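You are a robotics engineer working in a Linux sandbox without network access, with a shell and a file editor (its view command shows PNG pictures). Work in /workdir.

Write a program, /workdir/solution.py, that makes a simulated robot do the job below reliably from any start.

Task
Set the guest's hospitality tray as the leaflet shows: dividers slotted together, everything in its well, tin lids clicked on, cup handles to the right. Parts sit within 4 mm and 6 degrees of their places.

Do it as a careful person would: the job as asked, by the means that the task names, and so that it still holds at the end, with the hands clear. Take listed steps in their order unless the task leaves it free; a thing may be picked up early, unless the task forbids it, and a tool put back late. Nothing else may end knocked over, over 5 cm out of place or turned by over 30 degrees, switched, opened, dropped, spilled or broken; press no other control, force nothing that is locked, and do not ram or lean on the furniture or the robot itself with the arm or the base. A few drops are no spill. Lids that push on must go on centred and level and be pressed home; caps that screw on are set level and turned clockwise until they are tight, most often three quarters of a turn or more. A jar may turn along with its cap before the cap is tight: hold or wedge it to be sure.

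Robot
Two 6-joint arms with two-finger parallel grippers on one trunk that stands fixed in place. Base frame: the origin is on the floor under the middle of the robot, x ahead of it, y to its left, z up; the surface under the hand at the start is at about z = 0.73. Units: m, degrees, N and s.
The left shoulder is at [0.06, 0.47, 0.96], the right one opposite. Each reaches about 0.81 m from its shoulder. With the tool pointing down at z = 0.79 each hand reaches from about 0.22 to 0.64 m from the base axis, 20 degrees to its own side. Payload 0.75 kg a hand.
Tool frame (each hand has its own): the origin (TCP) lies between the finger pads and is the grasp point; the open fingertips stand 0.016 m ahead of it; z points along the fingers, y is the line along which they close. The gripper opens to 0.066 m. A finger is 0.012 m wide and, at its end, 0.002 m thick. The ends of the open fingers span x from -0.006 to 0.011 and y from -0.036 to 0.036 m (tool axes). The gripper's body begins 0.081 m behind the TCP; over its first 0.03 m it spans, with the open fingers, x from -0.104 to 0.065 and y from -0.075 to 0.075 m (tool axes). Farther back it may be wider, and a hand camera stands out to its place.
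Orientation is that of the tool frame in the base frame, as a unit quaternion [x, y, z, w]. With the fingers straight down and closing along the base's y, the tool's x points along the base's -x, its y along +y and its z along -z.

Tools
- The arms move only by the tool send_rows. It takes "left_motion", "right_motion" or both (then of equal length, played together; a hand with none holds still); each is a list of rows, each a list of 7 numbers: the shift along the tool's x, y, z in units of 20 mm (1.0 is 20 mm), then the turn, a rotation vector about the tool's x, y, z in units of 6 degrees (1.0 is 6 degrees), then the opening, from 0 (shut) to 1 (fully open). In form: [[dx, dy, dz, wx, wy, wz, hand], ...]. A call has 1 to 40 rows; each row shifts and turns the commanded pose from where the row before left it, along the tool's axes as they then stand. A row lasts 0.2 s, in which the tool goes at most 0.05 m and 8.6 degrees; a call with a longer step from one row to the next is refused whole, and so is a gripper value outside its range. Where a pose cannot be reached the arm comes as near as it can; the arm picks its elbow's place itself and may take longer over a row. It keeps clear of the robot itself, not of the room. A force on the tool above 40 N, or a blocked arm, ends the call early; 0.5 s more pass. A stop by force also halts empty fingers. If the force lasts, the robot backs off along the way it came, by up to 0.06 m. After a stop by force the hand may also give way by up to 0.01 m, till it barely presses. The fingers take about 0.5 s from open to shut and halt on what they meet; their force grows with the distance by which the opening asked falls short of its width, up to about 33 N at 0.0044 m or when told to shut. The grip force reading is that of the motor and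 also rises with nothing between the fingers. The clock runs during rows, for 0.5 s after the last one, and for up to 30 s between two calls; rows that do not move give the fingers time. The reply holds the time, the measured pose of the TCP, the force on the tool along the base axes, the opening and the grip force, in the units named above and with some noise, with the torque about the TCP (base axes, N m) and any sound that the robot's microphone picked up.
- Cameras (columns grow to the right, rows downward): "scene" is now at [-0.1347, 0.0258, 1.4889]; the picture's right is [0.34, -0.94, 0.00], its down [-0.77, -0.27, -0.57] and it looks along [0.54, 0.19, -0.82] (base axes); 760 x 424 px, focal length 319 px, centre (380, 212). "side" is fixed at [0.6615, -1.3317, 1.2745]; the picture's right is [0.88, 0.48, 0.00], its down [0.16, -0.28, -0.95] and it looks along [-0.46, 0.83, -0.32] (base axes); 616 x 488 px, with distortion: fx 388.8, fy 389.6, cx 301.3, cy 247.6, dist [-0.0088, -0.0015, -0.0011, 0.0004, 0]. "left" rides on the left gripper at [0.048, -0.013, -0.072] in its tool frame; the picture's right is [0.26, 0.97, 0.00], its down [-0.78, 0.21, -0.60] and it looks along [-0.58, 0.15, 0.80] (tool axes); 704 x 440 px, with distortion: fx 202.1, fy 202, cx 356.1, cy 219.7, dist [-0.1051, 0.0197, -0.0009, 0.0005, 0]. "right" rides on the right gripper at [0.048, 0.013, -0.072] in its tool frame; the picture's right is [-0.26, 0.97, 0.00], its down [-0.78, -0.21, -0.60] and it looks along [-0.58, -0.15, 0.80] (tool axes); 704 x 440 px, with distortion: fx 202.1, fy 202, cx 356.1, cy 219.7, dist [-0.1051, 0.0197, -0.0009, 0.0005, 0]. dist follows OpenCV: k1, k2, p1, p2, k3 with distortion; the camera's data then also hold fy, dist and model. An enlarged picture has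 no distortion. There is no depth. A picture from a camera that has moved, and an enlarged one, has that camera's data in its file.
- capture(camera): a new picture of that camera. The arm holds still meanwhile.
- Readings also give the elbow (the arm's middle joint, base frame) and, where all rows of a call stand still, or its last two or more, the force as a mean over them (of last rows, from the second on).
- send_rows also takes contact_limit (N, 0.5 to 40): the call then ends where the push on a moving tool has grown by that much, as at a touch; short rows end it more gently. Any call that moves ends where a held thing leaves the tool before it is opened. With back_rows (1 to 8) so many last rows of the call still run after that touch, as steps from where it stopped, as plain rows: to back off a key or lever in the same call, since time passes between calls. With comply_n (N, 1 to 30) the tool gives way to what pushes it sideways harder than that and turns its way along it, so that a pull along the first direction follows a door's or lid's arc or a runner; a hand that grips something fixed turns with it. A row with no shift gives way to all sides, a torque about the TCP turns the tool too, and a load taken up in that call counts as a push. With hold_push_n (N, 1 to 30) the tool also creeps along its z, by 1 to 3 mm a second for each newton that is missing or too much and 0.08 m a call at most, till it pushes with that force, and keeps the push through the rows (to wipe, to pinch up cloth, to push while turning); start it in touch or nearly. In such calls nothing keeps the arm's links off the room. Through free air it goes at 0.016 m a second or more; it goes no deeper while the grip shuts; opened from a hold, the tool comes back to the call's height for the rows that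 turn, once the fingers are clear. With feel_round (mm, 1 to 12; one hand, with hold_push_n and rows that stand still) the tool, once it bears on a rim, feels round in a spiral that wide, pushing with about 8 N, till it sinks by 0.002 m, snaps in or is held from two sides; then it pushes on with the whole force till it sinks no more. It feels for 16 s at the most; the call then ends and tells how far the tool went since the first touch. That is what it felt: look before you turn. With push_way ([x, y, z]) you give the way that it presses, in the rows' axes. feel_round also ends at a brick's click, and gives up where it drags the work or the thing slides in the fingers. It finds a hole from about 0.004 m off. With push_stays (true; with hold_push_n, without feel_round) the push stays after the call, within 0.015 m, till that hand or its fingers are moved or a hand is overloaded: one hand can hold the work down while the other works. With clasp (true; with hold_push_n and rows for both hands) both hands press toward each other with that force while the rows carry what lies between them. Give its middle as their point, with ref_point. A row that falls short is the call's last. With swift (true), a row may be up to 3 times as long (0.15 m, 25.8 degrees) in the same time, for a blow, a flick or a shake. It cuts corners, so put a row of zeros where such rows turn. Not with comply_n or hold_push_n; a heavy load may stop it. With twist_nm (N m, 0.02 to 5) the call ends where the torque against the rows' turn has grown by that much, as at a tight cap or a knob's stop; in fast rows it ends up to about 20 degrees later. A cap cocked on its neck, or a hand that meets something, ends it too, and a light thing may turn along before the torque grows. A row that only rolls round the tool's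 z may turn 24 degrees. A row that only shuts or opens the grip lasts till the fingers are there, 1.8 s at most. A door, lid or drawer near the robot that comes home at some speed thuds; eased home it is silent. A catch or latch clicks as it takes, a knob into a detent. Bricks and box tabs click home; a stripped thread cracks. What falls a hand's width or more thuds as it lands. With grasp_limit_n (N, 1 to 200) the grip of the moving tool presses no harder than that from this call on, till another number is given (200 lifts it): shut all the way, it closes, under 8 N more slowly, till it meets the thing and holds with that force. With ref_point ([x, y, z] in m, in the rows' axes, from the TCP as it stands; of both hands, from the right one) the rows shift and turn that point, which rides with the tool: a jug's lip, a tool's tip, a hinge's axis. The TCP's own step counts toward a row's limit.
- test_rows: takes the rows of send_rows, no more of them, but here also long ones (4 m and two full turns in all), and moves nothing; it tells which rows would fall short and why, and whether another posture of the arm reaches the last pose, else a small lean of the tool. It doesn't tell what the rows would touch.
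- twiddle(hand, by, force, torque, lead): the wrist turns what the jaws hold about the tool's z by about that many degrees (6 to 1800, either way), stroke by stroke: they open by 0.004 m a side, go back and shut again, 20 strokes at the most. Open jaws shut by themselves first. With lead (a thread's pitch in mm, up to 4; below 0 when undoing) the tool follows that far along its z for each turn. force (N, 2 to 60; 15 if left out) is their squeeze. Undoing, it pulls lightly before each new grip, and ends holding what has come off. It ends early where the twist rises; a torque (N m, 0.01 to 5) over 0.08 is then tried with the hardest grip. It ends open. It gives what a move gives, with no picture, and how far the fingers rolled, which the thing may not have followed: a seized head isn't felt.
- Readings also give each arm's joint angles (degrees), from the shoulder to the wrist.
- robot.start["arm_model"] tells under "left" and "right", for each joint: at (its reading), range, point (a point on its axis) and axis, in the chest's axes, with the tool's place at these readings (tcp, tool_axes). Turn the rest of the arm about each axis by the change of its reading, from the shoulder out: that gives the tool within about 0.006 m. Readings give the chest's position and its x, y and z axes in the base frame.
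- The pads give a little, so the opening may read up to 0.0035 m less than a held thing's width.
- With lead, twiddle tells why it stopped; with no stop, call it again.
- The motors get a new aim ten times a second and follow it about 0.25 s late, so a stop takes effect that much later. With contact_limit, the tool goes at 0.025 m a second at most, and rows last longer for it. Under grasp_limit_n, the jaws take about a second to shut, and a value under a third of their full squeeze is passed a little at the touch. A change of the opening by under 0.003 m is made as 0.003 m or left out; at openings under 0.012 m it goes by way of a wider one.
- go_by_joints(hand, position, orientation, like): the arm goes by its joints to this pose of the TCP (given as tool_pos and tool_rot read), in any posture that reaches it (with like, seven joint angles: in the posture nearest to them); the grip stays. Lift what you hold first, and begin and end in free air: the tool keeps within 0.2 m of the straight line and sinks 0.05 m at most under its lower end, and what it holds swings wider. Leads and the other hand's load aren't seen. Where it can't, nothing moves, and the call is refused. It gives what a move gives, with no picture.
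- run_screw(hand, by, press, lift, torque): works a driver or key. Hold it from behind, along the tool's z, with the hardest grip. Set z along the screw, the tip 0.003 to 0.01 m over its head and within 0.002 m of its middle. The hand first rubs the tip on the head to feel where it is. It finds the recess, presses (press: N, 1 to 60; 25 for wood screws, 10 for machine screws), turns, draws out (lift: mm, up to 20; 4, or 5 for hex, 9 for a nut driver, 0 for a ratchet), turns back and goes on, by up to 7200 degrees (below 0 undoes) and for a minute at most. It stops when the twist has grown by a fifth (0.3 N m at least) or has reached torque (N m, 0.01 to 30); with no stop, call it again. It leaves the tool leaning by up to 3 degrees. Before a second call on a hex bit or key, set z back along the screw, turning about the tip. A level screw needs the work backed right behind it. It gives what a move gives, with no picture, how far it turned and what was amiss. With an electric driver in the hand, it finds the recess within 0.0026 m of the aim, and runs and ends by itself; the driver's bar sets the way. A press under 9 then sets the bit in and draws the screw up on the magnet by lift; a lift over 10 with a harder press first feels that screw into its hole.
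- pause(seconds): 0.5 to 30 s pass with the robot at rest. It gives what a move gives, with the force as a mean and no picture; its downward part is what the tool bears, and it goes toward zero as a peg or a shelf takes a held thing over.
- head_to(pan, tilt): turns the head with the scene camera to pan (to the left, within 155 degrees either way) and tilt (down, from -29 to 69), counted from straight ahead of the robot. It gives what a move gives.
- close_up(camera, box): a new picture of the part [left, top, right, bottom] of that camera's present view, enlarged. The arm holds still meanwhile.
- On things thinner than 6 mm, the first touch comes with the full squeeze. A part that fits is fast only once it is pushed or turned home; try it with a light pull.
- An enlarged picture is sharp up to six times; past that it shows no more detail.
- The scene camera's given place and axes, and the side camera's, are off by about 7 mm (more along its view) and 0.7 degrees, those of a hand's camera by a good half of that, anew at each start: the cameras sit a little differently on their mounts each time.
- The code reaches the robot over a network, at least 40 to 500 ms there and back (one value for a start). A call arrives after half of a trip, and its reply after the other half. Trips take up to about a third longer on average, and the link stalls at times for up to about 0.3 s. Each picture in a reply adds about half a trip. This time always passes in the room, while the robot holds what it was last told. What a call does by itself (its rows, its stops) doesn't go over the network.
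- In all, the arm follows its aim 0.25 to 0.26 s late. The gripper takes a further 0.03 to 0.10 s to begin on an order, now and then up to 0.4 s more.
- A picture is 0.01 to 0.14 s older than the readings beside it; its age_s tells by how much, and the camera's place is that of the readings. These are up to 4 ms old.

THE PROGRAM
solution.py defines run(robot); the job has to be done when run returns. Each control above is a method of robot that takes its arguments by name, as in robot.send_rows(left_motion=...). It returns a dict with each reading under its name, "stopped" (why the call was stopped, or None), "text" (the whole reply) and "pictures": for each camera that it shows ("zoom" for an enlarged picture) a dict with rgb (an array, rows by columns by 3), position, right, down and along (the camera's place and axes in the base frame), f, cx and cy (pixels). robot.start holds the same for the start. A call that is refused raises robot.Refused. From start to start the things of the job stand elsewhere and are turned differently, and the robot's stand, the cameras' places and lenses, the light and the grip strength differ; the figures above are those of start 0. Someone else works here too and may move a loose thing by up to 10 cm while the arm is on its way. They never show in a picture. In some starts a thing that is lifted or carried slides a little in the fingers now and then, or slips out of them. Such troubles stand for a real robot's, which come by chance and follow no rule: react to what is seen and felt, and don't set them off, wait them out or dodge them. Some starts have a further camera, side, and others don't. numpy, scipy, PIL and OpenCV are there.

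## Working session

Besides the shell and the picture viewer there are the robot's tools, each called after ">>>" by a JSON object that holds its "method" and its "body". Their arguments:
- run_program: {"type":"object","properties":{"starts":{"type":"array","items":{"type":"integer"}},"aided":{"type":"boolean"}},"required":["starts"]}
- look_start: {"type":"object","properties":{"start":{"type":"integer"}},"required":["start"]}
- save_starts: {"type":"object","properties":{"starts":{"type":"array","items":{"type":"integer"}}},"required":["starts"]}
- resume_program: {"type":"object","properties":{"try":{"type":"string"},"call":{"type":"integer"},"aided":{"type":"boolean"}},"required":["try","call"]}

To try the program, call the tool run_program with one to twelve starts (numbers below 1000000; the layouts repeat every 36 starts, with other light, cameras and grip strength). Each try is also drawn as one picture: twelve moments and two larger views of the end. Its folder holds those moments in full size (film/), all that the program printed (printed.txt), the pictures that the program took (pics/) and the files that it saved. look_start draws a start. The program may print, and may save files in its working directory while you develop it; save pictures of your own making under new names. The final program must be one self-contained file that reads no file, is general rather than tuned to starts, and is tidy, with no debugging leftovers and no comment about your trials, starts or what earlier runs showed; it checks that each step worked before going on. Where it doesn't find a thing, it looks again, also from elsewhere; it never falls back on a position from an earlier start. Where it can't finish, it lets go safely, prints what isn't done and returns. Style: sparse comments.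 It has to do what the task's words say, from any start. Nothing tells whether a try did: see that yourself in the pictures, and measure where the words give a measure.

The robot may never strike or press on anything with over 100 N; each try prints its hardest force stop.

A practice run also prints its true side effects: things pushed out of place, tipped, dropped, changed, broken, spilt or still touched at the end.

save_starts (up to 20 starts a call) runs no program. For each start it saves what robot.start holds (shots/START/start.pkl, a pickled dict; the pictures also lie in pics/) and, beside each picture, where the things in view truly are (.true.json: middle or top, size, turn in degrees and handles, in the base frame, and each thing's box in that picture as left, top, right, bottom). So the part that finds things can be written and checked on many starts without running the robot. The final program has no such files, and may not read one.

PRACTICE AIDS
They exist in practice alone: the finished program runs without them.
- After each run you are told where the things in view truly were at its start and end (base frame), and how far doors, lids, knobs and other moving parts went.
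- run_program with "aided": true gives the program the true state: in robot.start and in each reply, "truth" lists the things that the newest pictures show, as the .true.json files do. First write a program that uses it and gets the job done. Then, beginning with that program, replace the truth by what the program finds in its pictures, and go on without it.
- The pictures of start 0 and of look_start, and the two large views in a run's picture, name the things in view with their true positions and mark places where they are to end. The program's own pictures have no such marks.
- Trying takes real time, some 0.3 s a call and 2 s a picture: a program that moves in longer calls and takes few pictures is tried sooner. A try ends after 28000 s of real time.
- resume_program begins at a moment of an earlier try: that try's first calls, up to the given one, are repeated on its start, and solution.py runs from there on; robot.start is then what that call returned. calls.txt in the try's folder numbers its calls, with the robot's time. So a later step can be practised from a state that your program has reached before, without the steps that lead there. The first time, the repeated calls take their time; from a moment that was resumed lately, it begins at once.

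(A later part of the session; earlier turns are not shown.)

```bash
cd /workdir && cat src/50_find* src/60_plan*
```

```text
AREA = np.array([(0.2, -0.66), (0.84, 0.72)])


def tint(rgb):
    """Colour without brightness: red against green, and both against blue."""
    rgb = np.asarray(rgb, np.float32)
    r, g, b = np.moveaxis(rgb, -1, 0)
    return np.stack([r - g, (r + g) / 2 - b], -1) / (rgb.max(-1)[..., None] + 10)


class Overhead:
    """A picture redrawn as from above; it is true for what lies at height z."""

    def __init__(self, view, z, cell, area=AREA):
        self.origin, self.cell = area[0], cell
        X, Y = np.meshgrid(*(np.arange(a, b, cell) for a, b in area.T), indexing="ij")
        P = apply(inv(view.T), np.stack([X, Y, 0 * X + z], -1))
        uv = view.pixels(P)
        self.seen = view.clear(uv) & (P[..., 2] > 0.02)
        blur = max(0.3, 0.35 * cell * view.f[0] / (view.T[2, 3] - z) * 0.7)
        self.rgb = cv2.remap(cv2.GaussianBlur(view.rgb, (0, 0), blur), uv.astype(np.float32), None, cv2.INTER_LINEAR, borderMode=cv2.BORDER_REPLICATE)

    def grain(self):
        """The edges' directions, as two layers: the cosine and the sine of twice their angle."""
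        x = np.sqrt(self.rgb.astype(np.float32) + 6) * 16
        x = cv2.GaussianBlur(cv2.transform(x, np.array([[0.33, 0.4, 0.27], [0.9, -0.9, 0], [0.4, 0.4, -0.8]], np.float32)), (0, 0), 0.7)
        gx, gy = (cv2.Scharr(x, cv2.CV_32F, *d, scale=1 / 32) for d in ((0, 1), (1, 0)))
        xx, xy, yy = ((a * b).sum(-1) for a, b in ((gx, gx), (gx, gy), (gy, gy)))
        scale = self.seen / (xx + yy + 12)
        return [((yy - xx) * scale).astype(np.float32), (-2 * xy * scale).astype(np.float32)]

    def response(self, layer, P, weights):
        n = int(np.abs(P[:, :2]).max() / self.cell) + 2
        kernel = np.zeros((2 * n + 1,) * 2, np.float32)
        np.add.at(kernel, tuple(np.rint(P[:, :2] / self.cell).astype(int).T + n), weights)
        return cv2.filter2D(layer, -1, kernel, borderType=cv2.BORDER_CONSTANT)

    def edge_response(self, grain, P, t):
        a = 2 * np.arctan2(t[:, 1], t[:, 0])
        return self.response(grain[0], P, np.cos(a) / len(a)) + self.response(grain[1], P, np.sin(a) / len(a))

    def peaks(self, score, yaws, count, apart, least):
        """The best places (x, y, yaw) of score(yaw), a map like this one."""
        best, way = np.full(self.seen.shape, -9, np.float32), np.zeros(self.seen.shape)
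        for yaw in yaws:
            s = score(yaw)
            way[s > best] = yaw
            best = np.maximum(best, s)
        found = []
        while len(found) < count and best.max() > least:
            i, j = np.unravel_index(best.argmax(), best.shape)
            found.append((*(self.origin + np.array([i, j]) * self.cell), way[i, j]))
            cv2.circle(best, (int(j), int(i)), int(apart / self.cell), -9, -1)
        return found


def patch(x0, x1, y0, y1, weight):
    """Rows of x, y and weight that fill a rectangle given in mm."""
    P = np.array([(x, y) for x in np.arange(x0, x1, 1.9) for y in np.arange(y0, y1, 1.9)]) * MM
    return np.c_[P, np.full(len(P), weight / len(P))]


def stencil_peaks(top, layer, stencil, yaws, count):
    layer = (layer * top.seen).astype(np.float32)
    return top.peaks(lambda yaw: top.response(layer, stencil[:, :2] @ turn_z(yaw)[:2, :2].T, stencil[:, 2]), yaws, count, 0.03, 0.2)


def masked(view, C, shape, T, others, margin=0.012):
    """A sight of the part of a picture around a shape, with what the other things hide of it blanked out."""
    seen = apply(inv(C) @ T, shape.skin)
    far = max(np.median(seen[:, 2]), 0.05)
    part = view.part(seen[seen[:, 2] > min(0.01, seen[:, 2].max() - 1e-6)], 10 + margin * view.f[0] / far)
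    mask = part.blind.copy()
    for other_shape, other in others:
        for hull in other_shape.hulls:
            P = apply(inv(C) @ other, hull)
            part.cover(mask, P, 1.5 + 0.0012 * view.f[0] / max(np.median(P[:, 2]), 0.05))
    return part, C, mask


def in_front(things, thing, eye):
    """The things that may hide this one from the eye."""
    def far(t):
        return norm(t.middle[:2] - eye[:2])

    def before(t):
        if thing.kind.name == "tray" or t.kind.name == "tray":
            return t.kind.name != "tray"
        for a, b, sign in ((t, thing, 1), (thing, t, -1)):
            if isinstance(a.shape, Divider) and not isinstance(b.shape, Divider):
                return sign * np.prod(apply(inv(a.T), [eye, b.middle])[:, 1]) < 0
        if norm(t.middle[:2] - thing.middle[:2]) < 0.015:
            return t.middle[2] > thing.middle[2]
        return far(t) < far(thing) or isinstance(t.shape, Divider)

    return [(t.shape, t.T) for t in things if t is not thing and before(t)]


def colour_error(thing, view, C, mask):
    """How far the colour that a thing shows is from that of its kind."""
    eye = apply(inv(thing.T), C[:3, 3]) / MM
    P = ring(*thing.kind.ring, 2.0)[0]
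    uv = view.pixels(apply(inv(C) @ thing.T, P[~thing.shape.hides(P, eye)] * MM))
    u, v = np.rint(uv[view.clear(uv, mask)]).astype(int).T
    if len(u) < 4:
        return 1.0
    rgb = view.rgb[v, u]
    dull = thing.kind.colour == WHITE and np.median(rgb) < 0.9 * np.median(view.rgb)
    return float(np.percentile(np.linalg.norm(tint(rgb) - thing.kind.colour, axis=1), 40)) + dull


def face_handle(cup, view, C, mask):
    """Turns a cup to where the picture shows its handle."""
    def support(yaw):
        T = inv(C) @ cup.T @ flat(0, 0, 0, yaw)
        P, t = cup.shape.handle(inv(T)[:3, 3] / MM, 1.5)
        uv, ahead = (view.pixels(apply(T, Q * MM)) for Q in (P, P + 0.1 * t))
        ok = view.clear(uv, mask)
        if not ok.any():
            return 0.0
        offset, weight = view.edges(uv[ok], unit(ahead - uv)[ok, ::-1] * (-1, 1), 2)
        return (weight * np.exp(-offset ** 2 / 2)).sum() / (ok.sum() + 12)

    cup.T = cup.T @ flat(0, 0, 0, max(np.arange(0, 360, 2) * DEG, key=support))


def find_tray(view, things):
    """The tray's best fit anywhere in a picture."""
    top = Overhead(view, TABLE + RIM * MM, 3 * MM)
    grain = [cv2.GaussianBlur(layer, (0, 0), 1.0) for layer in top.grain()]
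    rim = [(x * (OUTER[0] - 3), y * (OUTER[1] - 3), 0) for x, y in ((-1, -1), (1, -1), (1, 1), (-1, 1))]
    P, t = joined([line(rim[i - 1], rim[i], 2) for i in range(4)])
    shape, fits = KINDS["tray"].shape, []
    for x, y, yaw in top.peaks(lambda a: top.edge_response(grain, P @ turn_z(a).T * MM, t @ turn_z(a).T), np.arange(0, 180, 2) * DEG, 4, 0.025, 0.1):
        sight = masked(view, view.T, shape, flat(x, y, TABLE, yaw), [], 0.03)
        for T in (flat(x, y, TABLE, yaw), flat(x, y, TABLE, yaw + np.pi)):
            mask = masked(view, view.T, shape, T, [(t.shape, T @ t.seat) for t in things if t.seat is not None], 0.03)[2]
            fits.append(locate(shape, T, spread(np.array([7, 7, 8]), np.array([0.7, 0.7, 1.5])), [(sight[0], view.T, mask if mask.shape == sight[2].shape else None)]))
        if any(fit.good(0.7) for fit in fits):
            break
    return max(fits, key=lambda fit: fit.match, default=None)


def find_leaflet(view):
    """The leaflet's pose, if the picture shows it."""
    top, sheet = Overhead(view, TABLE, 4 * MM, AREA + ((0, 0), (0.06, 0))), Sheet()
    light = cv2.morphologyEx(top.rgb.min(-1), cv2.MORPH_CLOSE, np.ones((3, 3), np.uint8))
    ground, paper = np.percentile(light[top.seen], (50, 96))
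    half = sheet.half / MM
    stencil = np.vstack([patch(1, 20, -half, half, 1), patch(-20, -1, -half, half, -1)] +
                        [patch(0, 70, s * (half + d) - 7, s * (half + d) + 7, w) for s in (-1, 1) for d, w in ((-7, 0.3), (14, -0.3))])
    fits = []
    for x, y, yaw in stencil_peaks(top, np.clip((light - ground) / max(paper - ground, 1), 0, 1), stencil, np.arange(-30, 31, 1.5) * DEG, 3):
        T = flat(x, y, TABLE, yaw) @ pose(R=rot((0, sheet.lean, 0)))
        fits.append(locate(sheet, T, spread(np.array([8, 8, 1]), np.array([0.2, 2, 1.5])), [masked(view, view.T, sheet, T, [], 0.03)]))
    best = max(fits, key=lambda fit: fit.match, default=None)
    return best.T if best and best.good(0.45) else None


def find_divider(kind, view, things):
    """A divider that stands in its holder; which way round it stands is only a guess."""
    rest = copy.copy(view)
    rest.blind = view.blind.copy()
    for thing in things:
        rest.cover(rest.blind, apply(inv(view.T) @ thing.T, thing.shape.skin))
    top = Overhead(rest, TABLE + 0.036, 2 * MM)
    wood = np.exp(-(np.linalg.norm(tint(top.rgb) - WOOD, axis=-1) / 0.22) ** 4)
    half = kind.shape.radius / MM
    stencil = np.vstack([patch(-half, half, -2, 2, 1)] + [patch(-half, half, s * 48 - 4, s * 48 + 4, -0.4) for s in (-1, 1)] +
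                        [patch(s * (half + d) - 10, s * (half + d) + 10, -3, 3, w) for s in (-1, 1) for d, w in ((-10, 0.2), (14, -0.4))])
    shape, best = Divider(2 * half, kind.shape.slot, kind.shape.slot_up, HOLDERS[kind.name]), None
    for x, y, yaw in stencil_peaks(top, wood, stencil, np.arange(-45, 135, 2) * DEG, 4):
        for turn in (0, np.pi):
            thing = Thing(kind, flat(x, y, TABLE + 0.004, yaw + turn), spread(np.array([8, 8, 0.7]), np.array([0.3, 0.3, 1.5])), shape)
            fit = locate(shape, thing.T, thing.cov, [masked(view, view.T, shape, thing.T, in_front(things, thing, view.T[:3, 3]), 0.025)])
            if fit.good(0.55, 120) and (best is None or fit.match > best[0]):
                best = fit.match, Thing(kind, fit.T, spread(np.array([2, 2, 1]), np.array([1, 0.3, 0.5])), shape)


def find_round(view, wanted, things, area=AREA, least=0.6):
    """Finds the wanted kinds of round things where they stand upright on the table, beside the things already known."""
    wanted, things, found, trials = list(wanted), list(things), [], []
    eye, cov = view.T[:3, 3], spread(np.array([2.5, 2.5, 0.7]), np.array([0.3, 0.3, 1]))
    for shape in dict.fromkeys(kind.shape for kind in wanted):
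        r, z = shape.circles[-1][:2]
        top = Overhead(view, TABLE + z * MM, 1.3 * MM, area)
        P, t = joined([ring(c[0], 0, 1.0)[:2] for c in shape.circles if c[1] == z and c[0] > 9])
        grain = [cv2.GaussianBlur(layer, (0, 0), 0.6) for layer in top.grain()]
        for x, y, _ in top.peaks(lambda yaw: top.edge_response(grain, P * MM, t), [0], 14, 0.012, 0.15):
            trials += [Thing(kind, flat(x, y, TABLE), cov) for kind in dict.fromkeys(wanted) if kind.shape is shape]

    def rated(trial):
        sight = masked(view, view.T, trial.shape, trial.T, in_front(things, trial, eye))
        error = colour_error(trial, *sight)
        if error > 0.5:
            return 0.0
        body = BODIES.get(trial.shape, trial.shape)
        fit = refine(body, trial.T, trial.T, cov, [sight], (4, 3, 2))
        trial.T, trial.sight = fit.T, sight
        return fit.match * min(1, fit.count / 30) - 1.5 * max(0, colour_error(trial, *sight) - 0.2)

    def free(trial):
        return not any(overlap(trial, other) for other in things)

    for _ in range(2):
        scores = [(rated(trial), i) for i, trial in enumerate(trials) if trial.kind in wanted and free(trial)]
        for score, i in sorted(scores, reverse=True):
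            trial = trials[i]
            if score > least and trial.kind in wanted and free(trial) and (not found or rated(trial) > least):
                if trial.shape is CUP:
                    face_handle(trial, *trial.sight)
                trial.cov, trial.sight = spread(np.array([1.5, 1.5, 0.7]), np.array([0.3, 0.3, 8])), None
                wanted.remove(trial.kind)
                things.append(trial)
                found.append(trial)
    return found


def overlap(thing, other):
    """Whether a round thing would stand where another thing is."""
    x, y, _ = np.abs(apply(inv(other.T), thing.middle)) / MM
    r = thing.shape.radius / MM - 3
    if other.kind.name == "tray":
        return x < OUTER[0] + r and y < OUTER[1] + r
    if isinstance(other.shape, Divider):
        return x < other.shape.radius / MM + r and y < r
    return np.hypot(x, y) < other.shape.radius / MM + r


PAD = np.array([2.5, 0, 8]) * MM


def gripper_points(opening):
    """Spheres (x, y, z, radius) that outline the hand in the tool's frame."""
    half, balls = opening / 2 / MM, []
    levels, backs, fronts, thicks = (-81, -55, -27, -8, 16.7), (-25, -25, -17, -11, -2), (25, 22, 17, 13, 8), (42, 36, 31, 13, 2.4)
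    for z in (16.7, 11, 4, -4, -13, -22, -32, -45, -60):
        back, front, thick = (np.interp(z, levels, v) for v in (backs, fronts, thicks))
        xs, ys = (np.linspace(a, b, int((b - a) / (6 if z > -25 else 14)) + 2) for a, b in ((back, front), (half, half + thick)))
        balls += [(x, s * y, z, 0) for x in xs for y in ys for s in (-1, 1) if x in xs[[0, -1]] or y in ys[[0, -1]]]
    wide = max(58, half + 42) - 14
    balls += [(x, y, -95, 14) for x in (-14, 14) for y in np.linspace(-wide, wide, 7)]
    balls += [(x, y, z, 14) for x in (-90, -70, -50, -30, 32, 51) for y in (-20, 0, 20) for z in (-95, -120)]
    balls += [(48, 13, -75, 17), (48, -13, -75, 17)] + [(0, 0, z, 38) for z in (-125, -150, -175, -200)]
    return np.array(balls) * MM


class Obstacles:
    """What the arm must keep off: upright cylinders and boxes."""

    def __init__(self, things, fixtures):
        self.cylinders = []
        self.boxes = [(np.eye(4), np.array([-1, -2, 0]), np.array([2, 2, TABLE - 0.005])),
                      (np.eye(4), np.array([-1, -0.62, 0]), np.array([0.185, 0.62, 0.835]))] + list(fixtures)
        for thing in things:
            if thing.kind.name == "tray":
                (ox, oy), (ix, iy) = OUTER, INNER
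                parts = [((-ox, -oy, 0), (ox, oy, FOAM - 5)), BLOCK]
                for s in (-1, 1):
                    parts += [((s * ix, -oy, 0), (s * ox, oy, POSTS)), ((-ox, s * iy, 0), (ox, s * oy, RIM))]
                self.boxes += [(thing.T, *np.sort(np.array(part) * MM, axis=0)) for part in parts]
            elif isinstance(thing.shape, Divider) or tilt_of(thing.T) > 8 * DEG:
                self.boxes.append((thing.T, thing.shape.skin.min(0), thing.shape.skin.max(0)))
            else:
                self.cylinders += [(*apply(thing.T, (x, 0, top)), r) for x, r, top in thing.shape.tiers if r > 0]

    def distance(self, P):
        P = P.astype(np.float32)
        low, high = P.reshape(-1, 3).min(0) - 0.08, P.reshape(-1, 3).max(0) + 0.08
        best = np.full(P.shape[:-1], 0.08, np.float32)
        for x, y, top, r in self.cylinders:
            if low[0] - r < x < high[0] + r and low[1] - r < y < high[1] + r and top > low[2]:
                side, above = np.hypot(P[..., 0] - x, P[..., 1] - y) - r, P[..., 2] - top
                best = np.minimum(best, np.hypot(np.maximum(side, 0), np.maximum(above, 0)) + np.minimum(np.maximum(side, above), 0))
        for T, lo, hi in self.boxes:
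            box = apply(T, corners(lo, hi))
            if (box.min(0) < high).all() and (box.max(0) > low).all():
                d = np.abs((P - apply(T, (lo + hi) / 2).astype(np.float32)) @ T[:3, :3].astype(np.float32)) - ((hi - lo) / 2).astype(np.float32)
                best = np.minimum(best, np.linalg.norm(np.maximum(d, 0), axis=-1) + np.minimum(d.max(-1), 0))
        return best

    def clearance(self, arm, q, opening, load=None):
        """How far the hand, its load (points in the tool's frame) and the forearm keep off, for each set of angles."""
        balls = gripper_points(opening)
        if load is not None:
            balls = np.vstack([balls, np.c_[load, np.zeros(len(load))]])
        T = arm.truly(q)
        elbow, wrist, _ = arm.chain.links(q)
        wrist_now = T[:, :3, 3] - arm.chain.hand * T[:, :3, 2]
        fore = wrist_now[:, None] + (elbow - wrist)[:, None] * np.linspace(0.1, 0.9, 8)[:, None]
        P = np.concatenate([balls[:, :3] @ np.swapaxes(T[:, :3, :3], 1, 2) + T[:, None, :3, 3], fore], 1)
        return (self.distance(P) - np.r_[balls[:, 3], np.full(8, 0.035)]).min(1)


def lifted(T, dz):
    T = np.array(T)
    T[..., 2, 3] += dz
    return T


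class Grasps:
    """The ways to hold a kind of thing: the tool's pose in the thing's frame as it is taken and once it is held."""

    def __init__(self, kind):
        rows = []
        if isinstance(kind.shape, Divider):
            reach = kind.shape.radius - 0.011
            for x in np.linspace(-reach, reach, 17):
                for yaw, lean in np.array([(a, b) for a in (0, 180) for b in range(-10, 46, 8)]) * DEG:
                    keep = self.at((x, 0, kind.grip_height), hand_down(yaw, lean))
                    for tilt in np.array([0, 3, -3, 6, -6, 10, -10]) * DEG:
                        take = self.at((x, 0, kind.grip_height), rot((tilt, 0, 0)) @ keep[:3, :3])
                        rows.append((take, keep, (x / 0.1) ** 2 + (lean / 0.55) ** 2 + abs(tilt) / DEG * 1.5))
        elif kind.name == "saucer":
            for side, tilt, lean in np.array([(a, b, c) for a in (0, 180) for b in (8, 0, -8) for c in (0, 10, 20, 30)]) * DEG:
                R = rot((tilt, 0, 0)) @ hand_down(side, lean)
                tip = np.array([3, -R[1, 1] / abs(R[1, 1]) * kind.grip_width / MM / 2, 16.5]) * MM
                keep = pose(np.array([0, 21, 7.0 + 5 * np.sin(lean)]) * MM - R @ tip, R)
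                rows.append((keep, keep, (lean / 0.3) ** 2 + ((tilt - 5 * DEG) / 0.2) ** 2))
        else:
            yaws = [0] if kind.round else [a + b for a in range(-50, 51, 10) for b in (0, 180)]
            for yaw, lean in np.array([(a, b) for a in yaws for b in range(0, 56, 6)]) * DEG:
                keep = self.at((0, 0, kind.grip_height), hand_down(yaw, lean))
                rows.append((keep, keep, (lean / 0.45) ** 2 + np.sin(yaw) ** 2))
        self.take, self.keep, self.cost = (np.array(column) for column in zip(*rows))

    @staticmethod
    def at(point, R):
        return pose(np.array(point) - R @ PAD, R)


def turns(kind):
    """The turns about its own axis that leave a kind of thing the same."""
    return np.array([flat(0, 0, 0, a * DEG) for a in (range(0, 360, 10) if kind.round else [0])])


def rate(arm, T, obstacles, opening, rise, least=1.5 * MM):
    """The cost of working at these poses: infinite out of reach or too near something, and rising towards that."""
    shape, T = T.shape[:-2], T.reshape(-1, 4, 4)
    q = arm.joints(T)
    room = np.minimum(arm.room(q), arm.room(arm.joints(lifted(T, rise))) + 1 * DEG)
    cost = np.full(len(T), np.inf)
    ok = np.flatnonzero(room > 0)
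    if len(ok):
        clear = np.concatenate([obstacles.clearance(arm, q[part], opening) for part in np.array_split(ok, len(ok) // 150 + 1)])
        cost[ok] = np.where(clear > least, 6 * np.exp(-(clear - least) / 0.003) + 3 * np.exp(-room[ok] / (2.5 * DEG)), np.inf)
        cost[ok] += 0.15 * (q[ok, 5] - arm.chain.roll) ** 2 + 0.8 * q[ok, 3] ** 2
    return cost.reshape(shape)


def stride(arm, path, step):
    """A path of joint angles cut into rows of at most this length."""
    T = arm.chain.links(path)[2]
    turn = np.arccos(np.clip((np.einsum("nij,nij->n", T[1:, :3, :3], T[:-1, :3, :3]) - 1) / 2, -1, 1))
    length = np.r_[0, np.cumsum(np.maximum(np.linalg.norm(np.diff(T[:, :3, 3], axis=0), axis=1) / step, turn / (7 * DEG)) + 1e-9)]
    at = np.linspace(0, length[-1], int(length[-1]) + 2)[1:]
    return np.stack([np.interp(at, length, column) for column in path.T], -1)


def route(arm, T, obstacles, load, margin=16 * MM):
    """The lowest free way to a pose: up, across and down, as rows of joint angles."""
    start, best = arm.pose, (-np.inf, None)
    opening = max(arm.width, arm.opening * SPAN)
    for rise, pull in sorted(((a, b) for a in (0, 25, 50, 80, 120, 170, 230) for b in (0, 15, 35, 60)), key=lambda c: c[0] + 3 * c[1]):
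        low, high = sorted((start[2, 3], T[2, 3]))
        level = low + rise * MM
        up, down = (arm.within_reach(lifted([A] * 12, np.linspace(0, max(level - A[2, 3], 0), 12))) for A in (start, T))
        up[0], down[0] = arm.q, arm.joints(T)
        s = np.linspace(0, 1, 30)[:, None]
        across = up[-1] + (down[-1] - up[-1]) * s + np.sin(np.pi * s) * np.array([0, -0.55, 1, 0, -0.45, 0]) * pull * DEG
        path = np.vstack([up, across, down[::-1]])
        clear = obstacles.clearance(arm, path, opening, load)
        P = arm.truly(path)[:, :3, 3]
        ends = [min(clear[i], margin) - 1.5 * MM + 0.15 * np.linalg.norm((P - P[i])[:, :2], axis=1) for i in (0, -1)]
        slack = (clear - np.minimum(margin, np.minimum(*ends))).min() + min(0, arm.room(across[1:-1]).min() + 2 * DEG)
        if slack > best[0]:
            best = slack, (up, across, down[::-1])
        if slack >= 0:
            break
    if best[0] < -0.6 * margin:
        raise Trouble(f"the {arm.name} arm has no free way")
    legs = [stride(arm, leg, step) for leg, step in zip(best[1], (0.02, 0.035, 0.02)) if np.abs(leg[-1] - leg[0]).max() > 0.01 * DEG]
    return np.vstack([np.vstack([leg, leg[-1]]) for leg in legs])[:-1] if legs else best[1][2][-1:]
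```

```bash
cd /workdir && cat src/70_world*
```

```text
class Slot:
    """A place in the tray, or on the part in another slot. `depth` is how far its part goes down once it enters."""

    def __init__(self, name, x, y, z, depth, yaw=0.0, base=None):
        self.kind, self.seat, self.depth = KINDS[name], flat(x * MM, y * MM, z * MM, yaw), depth * MM
        self.base, self.thing, self.on_tray = base, None, z > 1
        self.hides = 0 if self.kind.shape is LID or not self.on_tray else (FOAM - FLOOR) * MM if name in HOLDERS else self.depth

    def holds(self, T):
        """Whether a part at T, in the tray's frame, sits here."""
        miss = np.abs(gap(T, self.seat))
        return norm(miss[:2]) < 3.2 * MM and miss[2] < 2.6 * MM and tilt_of(T) < 4 * DEG and (self.kind.round or miss[5] < 4 * DEG)


def leaflet_order():
    slots = [Slot("long divider", 0, CROSSING[1], FLOOR, POSTS - FLOOR), Slot("short divider", CROSSING[0], 0, FLOOR, 34, 90 * DEG)]
    for name in ("strong capsule", "mild capsule"):
        slots += [Slot(name, x, y, FOAM, BLOCK[1][2] - FOAM) for x, y, _ in WELLS[name]]

    def wells(*names):
        return [Slot(name, x, y, FLOOR, FOAM - FLOOR) for name in names for x, y, _ in WELLS[name]]

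    def on(base, name, z, depth):
        return Slot(name, *base.seat[:2, 3] / MM, FLOOR + z, depth, base=base)

    green, red, bowl = jars = wells("green tin", "red tin", "sugar bowl")
    lids = [on(green, "green lid", 50.5, 9.5), on(red, "red lid", 50.5, 9.5), on(bowl, "sugar lid", 39.4, 6.3)]
    saucers = wells("saucer")
    return slots + wells("milk") + jars + lids + saucers + [on(saucer, "cup", 7.7, 4) for saucer in saucers] + wells("bottle")[::-1]


def turned(cov, R):
    return block_diag(R, R) @ cov @ block_diag(R, R).T


class World:
    """What is known of the things, and the looking that keeps it true."""

    def __init__(self, link):
        self.link, self.slots = link, leaflet_order()
        self.things, self.fixtures, self.tray, self.head = [], {}, None, None

    def obstacles(self, *without):
        held = [arm.held for arm in self.link.arms]
        return Obstacles([t for t in self.things if t not in without and t not in held], self.fixtures.values())

    def goal(self, slot):
        T = self.tray.T @ slot.seat
        if slot.base:
            T[:2, 3] = apply(slot.base.thing.T, slot.seat[:3, 3] - slot.base.seat[:3, 3])[:2]
        return T

    def follow_tray(self):
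        for thing in self.things:
            if thing.seat is not None:
                thing.T = self.tray.T @ thing.seat

    def sights(self, thing, views, C, cov):
        margin = min(0.05, 0.004 + 3 * np.sqrt(np.diag(cov)[:3].max()) + 2 * thing.shape.size * np.sqrt(np.diag(cov)[3:5].max()))
        others = in_front(self.things, thing, C[:3, 3])
        return [masked(view, C, thing.shape, thing.T, others, margin) for view in views]

    def observe(self, arm, thing, views, least=0.5):
        """Fits a standing thing in a hand's pictures; what differs from the forecast corrects both the thing and the arm."""
        H = -carry(thing.T[:3, 3] - arm.pose[:3, 3]) @ arm.sensitivity()
        S = H @ arm.P @ H.T + thing.cov
        fit = locate(thing.shape.sunk_to(thing.hidden), thing.T, S, self.sights(thing, views, arm.pose @ arm.mount, S))
        if not fit.good(least):
            return False
        seen, share = gap(fit.T, thing.T), thing.cov @ np.linalg.inv(S)
        arm.learn(H, S, fit, seen)
        thing.T = nudge(thing.T, share @ seen)
        thing.cov = thing.cov - share @ (S - fit.cov) @ share.T + spread(np.array([0.1, 0.1, 0.05]), np.array([0.01, 0.01, 0.02]))
        if thing.seat is not None:
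            thing.seat = inv(self.tray.T) @ thing.T
        self.follow_tray()
        if arm.held:
            arm.held.T = arm.pose @ arm.hold
        return True

    def observe_widely(self, arm, thing, views, least=0.5):
        if self.observe(arm, thing, views, least):
            return True
        cov, thing.cov = thing.cov, thing.cov + spread(np.array([6, 6, 0.5]), np.array([0.3, 0.3, 2]))
        if self.observe(arm, thing, views, least + 0.1):
            return True
        thing.cov = cov
        return False

    def observe_hold(self, arm, views):
        """Measures how the held thing sits in the fingers, where it may have slid or pivoted."""
        thing, T = arm.held, arm.pose
        thing.T = T @ arm.hold
        about_pads = carry(arm.hold[:3, 3] - PAD)
        for shift, turn, least in (((0.5, 0.15, 0.5), (0.3, 1, 0.2), 0.62), ((4, 0.6, 4), (2, 10, 2), 0.5)):
            cov = turned(arm.hold_cov + about_pads @ spread(np.array(shift), np.array(turn)) @ about_pads.T, T[:3, :3])
            fit = locate(thing.shape.sunk_to(thing.hidden), thing.T, cov, self.sights(thing, views, T @ arm.mount, cov))
            if fit.good(least):
                thing.T, arm.hold, arm.hold_cov = fit.T, inv(T) @ fit.T, turned(fit.cov, T[:3, :3].T)
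                return True
        return False

    def overview(self, points):
        view = self.link.panorama(points)
        view.T = view.told if self.head is None else self.head
        return view

    def survey(self):
        """Finds the tray and the loose things with the head's camera. The arms have to be out of the way."""
        (x0, y0), (x1, y1) = AREA
        view = self.overview(np.array([(x, y, z) for y in (y0, y1) for x, z in ((x0 + 0.03, TABLE), (x1, TABLE + 0.15))]))
        fit = find_tray(view, self.things)
        if fit is None or not fit.good(0.5, 300):
            raise Trouble("the tray is not to be seen")
        if self.head is None:
            # The tray lies level on the table, which tells how the camera truly sits.
            level = pose(view.T[:3, 3], flat(0, 0, 0, yaw_of(fit.T))[:3, :3] @ fit.T[:3, :3].T) @ pose(-view.T[:3, 3])
            level = raised(level, TABLE - (level @ fit.T)[2, 3])
            self.head = view.T = level @ view.T
            fit.T = level @ fit.T
            self.tray = Thing(KINDS["tray"], fit.T, None)
        self.tray.T, self.tray.cov = flat(*fit.T[:2, 3], TABLE, yaw_of(fit.T)), spread(np.array([0.4, 0.4, 0.1]), np.array([0.03, 0.03, 0.08]))
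        held = [arm.held for arm in self.link.arms]
        self.things = [self.tray] + [t for t in self.things if t.seat is not None or t in held]
        self.follow_tray()
        if "leaflet" not in self.fixtures:
            T = find_leaflet(view)
            if T is not None:
                T = flat(*T[:2, 3], TABLE, yaw_of(T)) @ pose(R=rot((0, 24 * DEG, 0)))
                self.fixtures["leaflet"] = T, np.array([0, -Sheet.half, 0]), np.array([0.12, Sheet.half, Sheet.height])
        self.things += find_round(view, [kind for kind in self.missing() if kind.ring], self.things)
        for kind in self.missing():
            divider = kind.name in HOLDERS and find_divider(kind, view, self.things)
            if divider:
                self.things.append(divider)
                x, y, z = np.array(HOLDERS[kind.name]) * MM
                self.fixtures.setdefault(kind.name, (divider.T, np.array([-x / 2, -y / 2, -0.004]), np.array([x / 2, y / 2, z - 0.003])))
        return view

    def missing(self):
        kinds = [slot.kind for slot in self.slots]
        for thing in self.things:
            if thing.kind in kinds:
                kinds.remove(thing.kind)
        return kinds
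```

```bash
cd /workdir && cat src/80_job*
```

```text
def unlike(first, P, second, Q):
    """How much the colours of points P in one picture differ from those of points Q in another."""
    uv = [first.project(P), second.project(Q)]
    ok = first.clear(uv[0]) & second.clear(uv[1])
    a, b = (cv2.remap(cv2.GaussianBlur(view.rgb.astype(np.float32), (0, 0), 1), at[None, ok].astype(np.float32), None, cv2.INTER_LINEAR)
            for view, at in zip((first, second), uv))
    return float(np.abs(a - b).mean())


def next_try(misses, loose):
    """Where a well most likely is, given the spots where its part did not go in."""
    grid = np.array([(x, y) for x in np.arange(-3, 3.1, 0.2) for y in np.arange(-3, 3.1, 0.2)]) * MM

    def enters(spots):
        return 1 / (1 + np.exp((np.linalg.norm(grid[:, None] - spots, axis=-1) - loose) / (0.25 * MM)))

    chance = np.exp(-(grid ** 2).sum(1) / (2 * (0.7 * MM) ** 2)) * (1 - 0.8 * enters(np.array(misses))).prod(1)
    return grid[(chance @ enters(grid)).argmax()]


class Job:
    def __init__(self, robot):
        self.link = Link(robot)
        self.world = World(self.link)
        self.grasps = {kind: Grasps(kind) for kind in KINDS.values() if kind.name != "tray"}
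        self.parked, self.acquainted, self.upset = set(), set(), False

    # Getting about

    def travel(self, arm, T):
        load = apply(arm.hold, arm.held.shape.skin) if arm.held else None
        self.parked.discard(arm)
        arm.sweep(route(arm, T, self.world.obstacles(), load))

    def park(self, arm):
        if arm not in self.parked:
            side = np.sign(arm.chain.base[1])
            self.travel(arm, pose(arm.chain.base + (0.2, 0.23 * side, 0.07), hand_down(0.5 * side)))
            self.parked.add(arm)

    def ready(self, arm):
        """Gives the room to one arm. On its first turn it learns its errors by looking at the tray from several sides."""
        for other in self.link.arms:
            if other is not arm:
                self.park(other)
        if arm not in self.acquainted:
            tray = self.world.tray
            inward = unit((tray.T[:3, 3] - arm.chain.base) * (1, 1, 0))
            way = np.arctan2(inward[1], inward[0])
            for turn, back, height, lean in ((0, 0.2, 0.22, 0), (55, 0.14, 0.2, 15), (-55, 0.14, 0.13, 0)):
                yaw = way + turn * DEG
                T = pose(tray.T[:3, 3] - back * np.array([np.cos(yaw), np.sin(yaw), 0]) + UP * height, hand_down(yaw, lean * DEG))
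                T = self.hover(arm, arm.truly(arm.within_reach(T[None])[0]), 0, 0.03)
                self.travel(arm, T)
                if self.world.observe(arm, tray, [arm.picture()], 0.55):
                    self.acquainted.add(arm)
            if arm not in self.acquainted:
                raise Trouble(f"the {arm.name} camera does not show the tray")

    def hover(self, arm, T, least, margin=9 * MM):
        """The lowest pose above T at which the hand and its load keep well off everything."""
        q = arm.within_reach(lifted([T] * 40, least + np.arange(40) * 5 * MM))
        load = apply(arm.hold, arm.held.shape.skin) if arm.held else None
        clear = self.world.obstacles().clearance(arm, q, max(arm.width, arm.opening * SPAN), load)
        return arm.truly(q[np.minimum(clear, margin).argmax()])

    def view(self, arm, point, yaws):
        """Takes the hand to where its camera looks at a point, along one of these directions."""
        poses, costs = [], []
        for yaw, lean, far in ((a, b * DEG, c) for a in yaws for b in (0, 15, 30, 45) for c in (0.125, 0.15, 0.19, 0.24, 0.3)):
            R = hand_down(yaw, lean)
            poses.append(pose(point - R @ apply(arm.mount, (0, 0, far)), R))
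            costs.append(far * 30 + abs(lean - 15 * DEG) * 3)
        costs = np.array(costs) + rate(arm, np.array(poses), self.world.obstacles(), SPAN, 0, 8 * MM)
        if not np.isfinite(costs.min()):
            raise Trouble(f"the {arm.name} camera cannot get a view")
        arm.opening = 1.0
        self.travel(arm, poses[costs.argmin()])

    # Choosing

    @staticmethod
    def openings(kind):
        """How wide the fingers are before they take a thing and after they let it go."""
        return min(SPAN, kind.grip_width + (0.009 if kind.name == "saucer" else 0.013)), min(SPAN, kind.grip_width + 0.006)

    def pick_costs(self, arm, thing, T):
        grasps = self.grasps[thing.kind]
        poses = T @ turns(thing.kind)[None] @ grasps.take[:, None]
        return grasps.cost[:, None] + rate(arm, poses, self.world.obstacles(thing), self.openings(thing.kind)[0], 0.03)

    def put_costs(self, arm, thing, keeps, slot):
        poses = self.world.goal(slot) @ turns(thing.kind)[None] @ keeps[:, None]
        cost = rate(arm, poses, self.world.obstacles(thing), self.openings(thing.kind)[1], slot.depth + 0.012)
        if slot.kind.shape is LID:
            cost += 10 * np.exp((arm.joints(poses)[..., 1] - arm.chain.high[1] + 5 * DEG).clip(max=0.2) / (1.5 * DEG))
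        return cost

    def choose(self, thing, T, slot, arms):
        """The best way for one of these arms to take a thing at T to a slot: cost, arm, and the grasp as taken and held."""
        grasps, best = self.grasps[thing.kind], (np.inf,)
        for arm in arms:
            picks = self.pick_costs(arm, thing, T)
            rows = np.flatnonzero(np.isfinite(picks).any(1))
            if len(rows):
                costs = picks[rows].min(1) + self.put_costs(arm, thing, grasps.keep[rows], slot).min(1)
                row = rows[costs.argmin()]
                turn = turns(thing.kind)[picks[row].argmin()]
                if costs.min() < best[0]:
                    best = costs.min(), arm, turn @ grasps.take[row], turn @ grasps.keep[row]
        return best

    def stopovers(self, thing, slot):
        """Where a thing can be set down in order to be taken again in another way."""
        if isinstance(thing.shape, Divider):
            stop = copy.copy(slot)
            stop.seat = slot.seat @ flat(0, 0, 0, np.pi)
            return [stop] if thing.shape.slot_up else []
        world, radius = self.world, thing.shape.radius
        stops = [Slot(thing.kind.name, x, y, FLOOR, FOAM - FLOOR) for x, y, r in WELLS["saucer"] + WELLS["bottle"][1:] if r * MM > thing.shape.profile[0, 0] * MM]
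        grid = np.array([(x, y, TABLE) for x in np.arange(0.28, 0.62, 0.03) for y in np.arange(-0.3, 0.31, 0.03)])
        obstacles = world.obstacles(thing)
        obstacles.boxes = obstacles.boxes[1:]
        free = grid[obstacles.distance(grid + UP * 0.005) > radius + 0.02]
        far = np.max([np.linalg.norm((free - arm.chain.base)[:, :2], axis=1) for arm in self.link.arms], 0)
        stops += [Slot(thing.kind.name, *apply(inv(world.tray.T), p) / MM, 2) for p in free[np.argsort(far)[:6]]]
        return [stop for stop in stops if all(t is thing or t is world.tray or not overlap(Thing(thing.kind, world.goal(stop), None), t) for t in world.things)]

    # Looking

    def look(self, arm, thing, margin=8):
        """Measures a standing thing in a close-up of the hand's camera."""
        if not self.world.observe_widely(arm, thing, [arm.enlarged(apply(thing.T, thing.shape.skin), margin)]):
            raise Trouble(f"the {thing.kind.name} is not where it was")

    def look_down(self, arm, slot):
        """Measures the held thing and the place where it is to go."""
        world, thing = self.world, arm.held
        thing.hidden = slot.hides and slot.hides + world.goal(slot)[2, 3] - (arm.pose @ arm.hold)[2, 3]
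        views = [arm.picture(), arm.enlarged(apply(arm.pose @ arm.hold, thing.shape.skin), 20)]
        if not self.holding(arm) or not world.observe_hold(arm, views[::-1]):
            raise Trouble(f"the {thing.kind.name} is not to be seen in the fingers")
        if not world.observe_widely(arm, world.tray, views):
            raise Trouble("the tray is not where it was")
        return slot.base is None or world.observe_widely(arm, slot.base.thing, views[::-1])

    def find_slot(self, arm, divider):
        """Looks at a divider from the side, to tell by its slot which way round it stands."""
        shape = divider.shape
        for _ in range(2):
            notch = apply(divider.T, (shape.slot * MM, 0, 0.02))
            self.view(arm, notch, yaw_of(divider.T) + np.array([90, -90, 70, -70, 110, -110]) * DEG)
            views = [arm.picture(), arm.enlarged(notch[None], 70)]
            if self.world.observe_widely(arm, divider, views, 0.4):
                sight = self.world.sights(divider, views[1:], arm.pose @ arm.mount, divider.cov)
                cov = turned(spread(np.array([2.5, 0.5, 0.7]), 0.1), divider.T[:3, :3])
                if locate(shape.notch(), divider.T, cov, sight).good(0.62, 12):
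                    return
            divider.T = divider.T @ flat(0, 0, 0, np.pi)
        raise Trouble(f"the slot of the {divider.kind.name} is not to be seen")

    # Handling

    def holding(self, arm):
        return arm.held and -0.006 < arm.width - arm.held.kind.grip_width < 0.005 and arm.width > 0.0004

    def pick(self, arm, thing, take, keep):
        kind = thing.kind
        self.ready(arm)
        arm.opening = self.openings(kind)[0] / SPAN
        tips = apply(take, [(x * MM, y * arm.opening * SPAN / 2, 0.0167) for x in (-2, 8) for y in (-1, 1)])[:, 2].min()
        depth = thing.shape.height - tips
        self.travel(arm, self.hover(arm, thing.T @ take, depth + 0.018))
        self.look(arm, thing, 25)
        arm.straight(raised(thing.T @ take, depth + 0.004), 0.02)
        self.look(arm, thing)
        self.lower(arm, thing.T @ take, pose(PAD), (0.8, 0.5, 0.7, 1.2, 2, 1.2), 0.007)
        arm.relax()
        arm.grip(0, kind.grip_force)
        about_pads = carry(inv(keep)[:3, 3] - PAD)
        arm.held, arm.hold, thing.seat, thing.hidden = thing, inv(keep), None, 0.0
        arm.hold_cov = about_pads @ spread(np.array([1.0, 0.5, 1.0]), np.array([1, 1.5, 1])) @ about_pads.T
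        thing.shape = kind.shape
        arm.play.fade(0.5)
        if self.holding(arm):
            arm.straight(raised(arm.pose, 0.024), 0.013)
        if not self.holding(arm):
            raise Trouble(f"the fingers did not get the {kind.name}")
        if not self.world.observe_hold(arm, [arm.enlarged(apply(arm.pose @ arm.hold, kind.shape.skin), 20)]):
            raise Trouble(f"the {kind.name} is not to be seen in the fingers")

    def lower(self, arm, T, point, allowed, stride):
        """Comes down to T through free air, step by step."""
        height = arm.pose[2, 3] - T[2, 3]
        for left in np.linspace(height, 0, int(max(height, 0) / stride) + 2)[1:]:
            arm.step(arm.q + arm.correction(raised(T, left), point, allowed)[0])
        arm.settle(T, point, allowed, 4)

    def sink(self, arm, T, allowed):
        """Lets the held thing down to T, or until it bears on something."""
        stalled = 0
        while stalled < 3:
            left = arm.pose[2, 3] - T[2, 3]
            if left < -0.0015 or left < 0.0008 and stalled:
                break
            if stalled == 2:
                arm.push(5)
            else:
                arm.step(arm.q + arm.correction(raised(T, left - 0.003), arm.hold, allowed)[0], free=False)
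            stalled = stalled + 1 if arm.pose[2, 3] - T[2, 3] > left - 0.0012 else 0

    def press(self, arm, slot):
        """Presses the held lid home, and pulls it lightly to see that its tin comes along."""
        tin, low = slot.base.thing, arm.pose
        flank = np.vstack([ring(24.07, z, 0.5)[0] for z in np.arange(10, 50, 0.5)])
        for force in (9, 14, 19):
            arm.push(force)
            arm.relax()
            before = arm.enlarged(apply(tin.T, tin.shape.skin))
            arm.straight(raised(low, 0.004), free=False)
            after = arm.enlarged(apply(tin.T, tin.shape.skin))
            eye = apply(inv(tin.T), before.T[:3, 3]) / MM
            P = apply(tin.T, flank[(flank[:, :2] * (eye - flank)[:, :2]).sum(1) > 0] * MM)
            left_behind, taken_along = (unlike(before, P, after, Q) for Q in (P, apply(after.T @ inv(before.T), P)))
            self.sink(arm, low, (1, 1, 0.8, 1, 1, 2))
            if taken_along < 1.15 * left_behind:
                return arm.relax()
        raise Trouble(f"the {slot.kind.name} does not click")

    def put(self, arm, slot):
        world, thing, kind = self.world, arm.held, slot.kind
        self.ready(arm)
        costs = self.put_costs(arm, thing, inv(arm.hold)[None], slot)[0]
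        if not np.isfinite(costs.min()):
            raise Trouble(f"the {kind.name} cannot be put down as it is held")
        turn, shift, misses = turns(kind)[costs.argmin()], np.zeros(3), []

        def aim(height):
            return pose(shift + UP * height) @ world.goal(slot) @ turn @ inv(arm.hold)

        self.travel(arm, self.hover(arm, aim(0), slot.depth + 0.014))
        self.look_down(arm, slot)
        loose = kind.loose / MM if slot.on_tray else 5
        allowed = (0.6, 0.25, 0.8, 1, 0.3, 0.08) if isinstance(thing.shape, Divider) else (0.3 * loose, 0.3 * loose, 0.8, 1, 1, 2)
        for attempt in range(8):
            arm.straight(aim(slot.depth + 0.007), 0.02, attempt == 0)
            self.lower(arm, aim(slot.depth + 0.004), arm.hold, np.multiply(allowed, 2), 0.004)
            self.look_down(arm, slot)
            self.lower(arm, aim(slot.depth + 0.0012), arm.hold, allowed, 0.004)
            self.sink(arm, aim(0), allowed)
            arm.relax()
            with arm.strained():
                self.look_down(arm, slot)
                miss = gap(thing.T, world.goal(slot) @ turn)
            if miss[2] < (0.004 if kind.shape is LID else 0.0025):
                if kind.shape is LID and slot.base:
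                    self.press(arm, slot)
                return self.release(arm, slot)
            misses.append(miss[:2])
            shift[:2] = next_try(misses, kind.loose)
        raise Trouble(f"the {kind.name} does not go in")

    def release(self, arm, slot):
        world, thing = self.world, arm.held
        thing.T = arm.pose @ arm.hold
        arm.grip(self.openings(thing.kind)[1])
        arm.held, thing.seat = None, inv(world.tray.T) @ thing.T if slot.on_tray else None
        thing.cov, thing.hidden = spread(np.array([0.8, 0.8, 1]), np.array([1, 1, 0.5])), slot.hides
        world.tray.cov = world.tray.cov + spread(np.array([0.4, 0.4, 0]), np.array([0, 0, 0.1]))
        arm.play.fade(0.5)
        arm.straight(raised(arm.pose, 0.03), 0.016)
        world.observe_widely(arm, world.tray, [arm.picture()])
        self.look(arm, thing)
        if slot.holds(inv(world.tray.T) @ thing.T):
            slot.thing = thing

    def fill(self, slot):
        """Takes a thing to its slot, or to a stopover on its way there."""
        world, arms = self.world, self.link.arms
        for arm in arms:
            if arm.held:
                return self.put(arm, slot)
        things = [t for t in world.things if t.kind is slot.kind and all(s.thing is not t for s in world.slots)]
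        if not things:
            raise Trouble(f"no {slot.kind.name} is to be seen")
        if isinstance(slot.kind.shape, Divider) and things[0].seat is None:
            arm = min(arms, key=lambda a: norm(apply(things[0].T, (slot.kind.shape.slot * MM, 0, 0)) - a.chain.base))
            self.ready(arm)
            self.find_slot(arm, things[0])
        way, thing = min(((self.choose(t, t.T, slot, arms), t) for t in things), key=lambda c: c[0][0])
        target = slot
        if way[0] > 14:
            for stop in self.stopovers(thing, slot):
                first, second = self.choose(thing, thing.T, stop, arms), self.choose(thing, world.goal(stop), slot, arms)
                if first[0] + second[0] + 4 < way[0]:
                    way, target = (first[0] + second[0] + 4, *first[1:]), stop
        if not np.isfinite(way[0]):
            raise Trouble(f"the {slot.kind.name} is out of reach")
        self.pick(way[1], thing, *way[2:])
        self.put(way[1], target)

    def recover(self):
        """Gets the hands clear and looks at everything anew."""
        for arm in self.link.arms:
            if arm.held and not self.holding(arm):
                self.world.things.remove(arm.held)
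                arm.held = None
            if arm not in self.parked:
                if not arm.held:
                    arm.grip(arm.width + 0.006)
                arm.straight(raised(arm.pose, 0.04), 0.02, False)
                self.park(arm)
        self.world.survey()

    def complete(self, slot, tries=6):
        for _ in range(tries):
            try:
                if self.upset:
                    self.recover()
                self.upset = True
                self.fill(slot)
                self.upset = False
            except Trouble as trouble:
                print(f"Looking again: {trouble}.")
            if slot.thing:
                return

    def begin(self):
        for arm in self.link.arms:
            arm.straight(raised(arm.pose, max(0.01, 1.03 - arm.pose[2, 3])), 0.1)
            self.park(arm)
        self.link.call("head_to", pan=0, tilt=52)
        self.world.survey()
```

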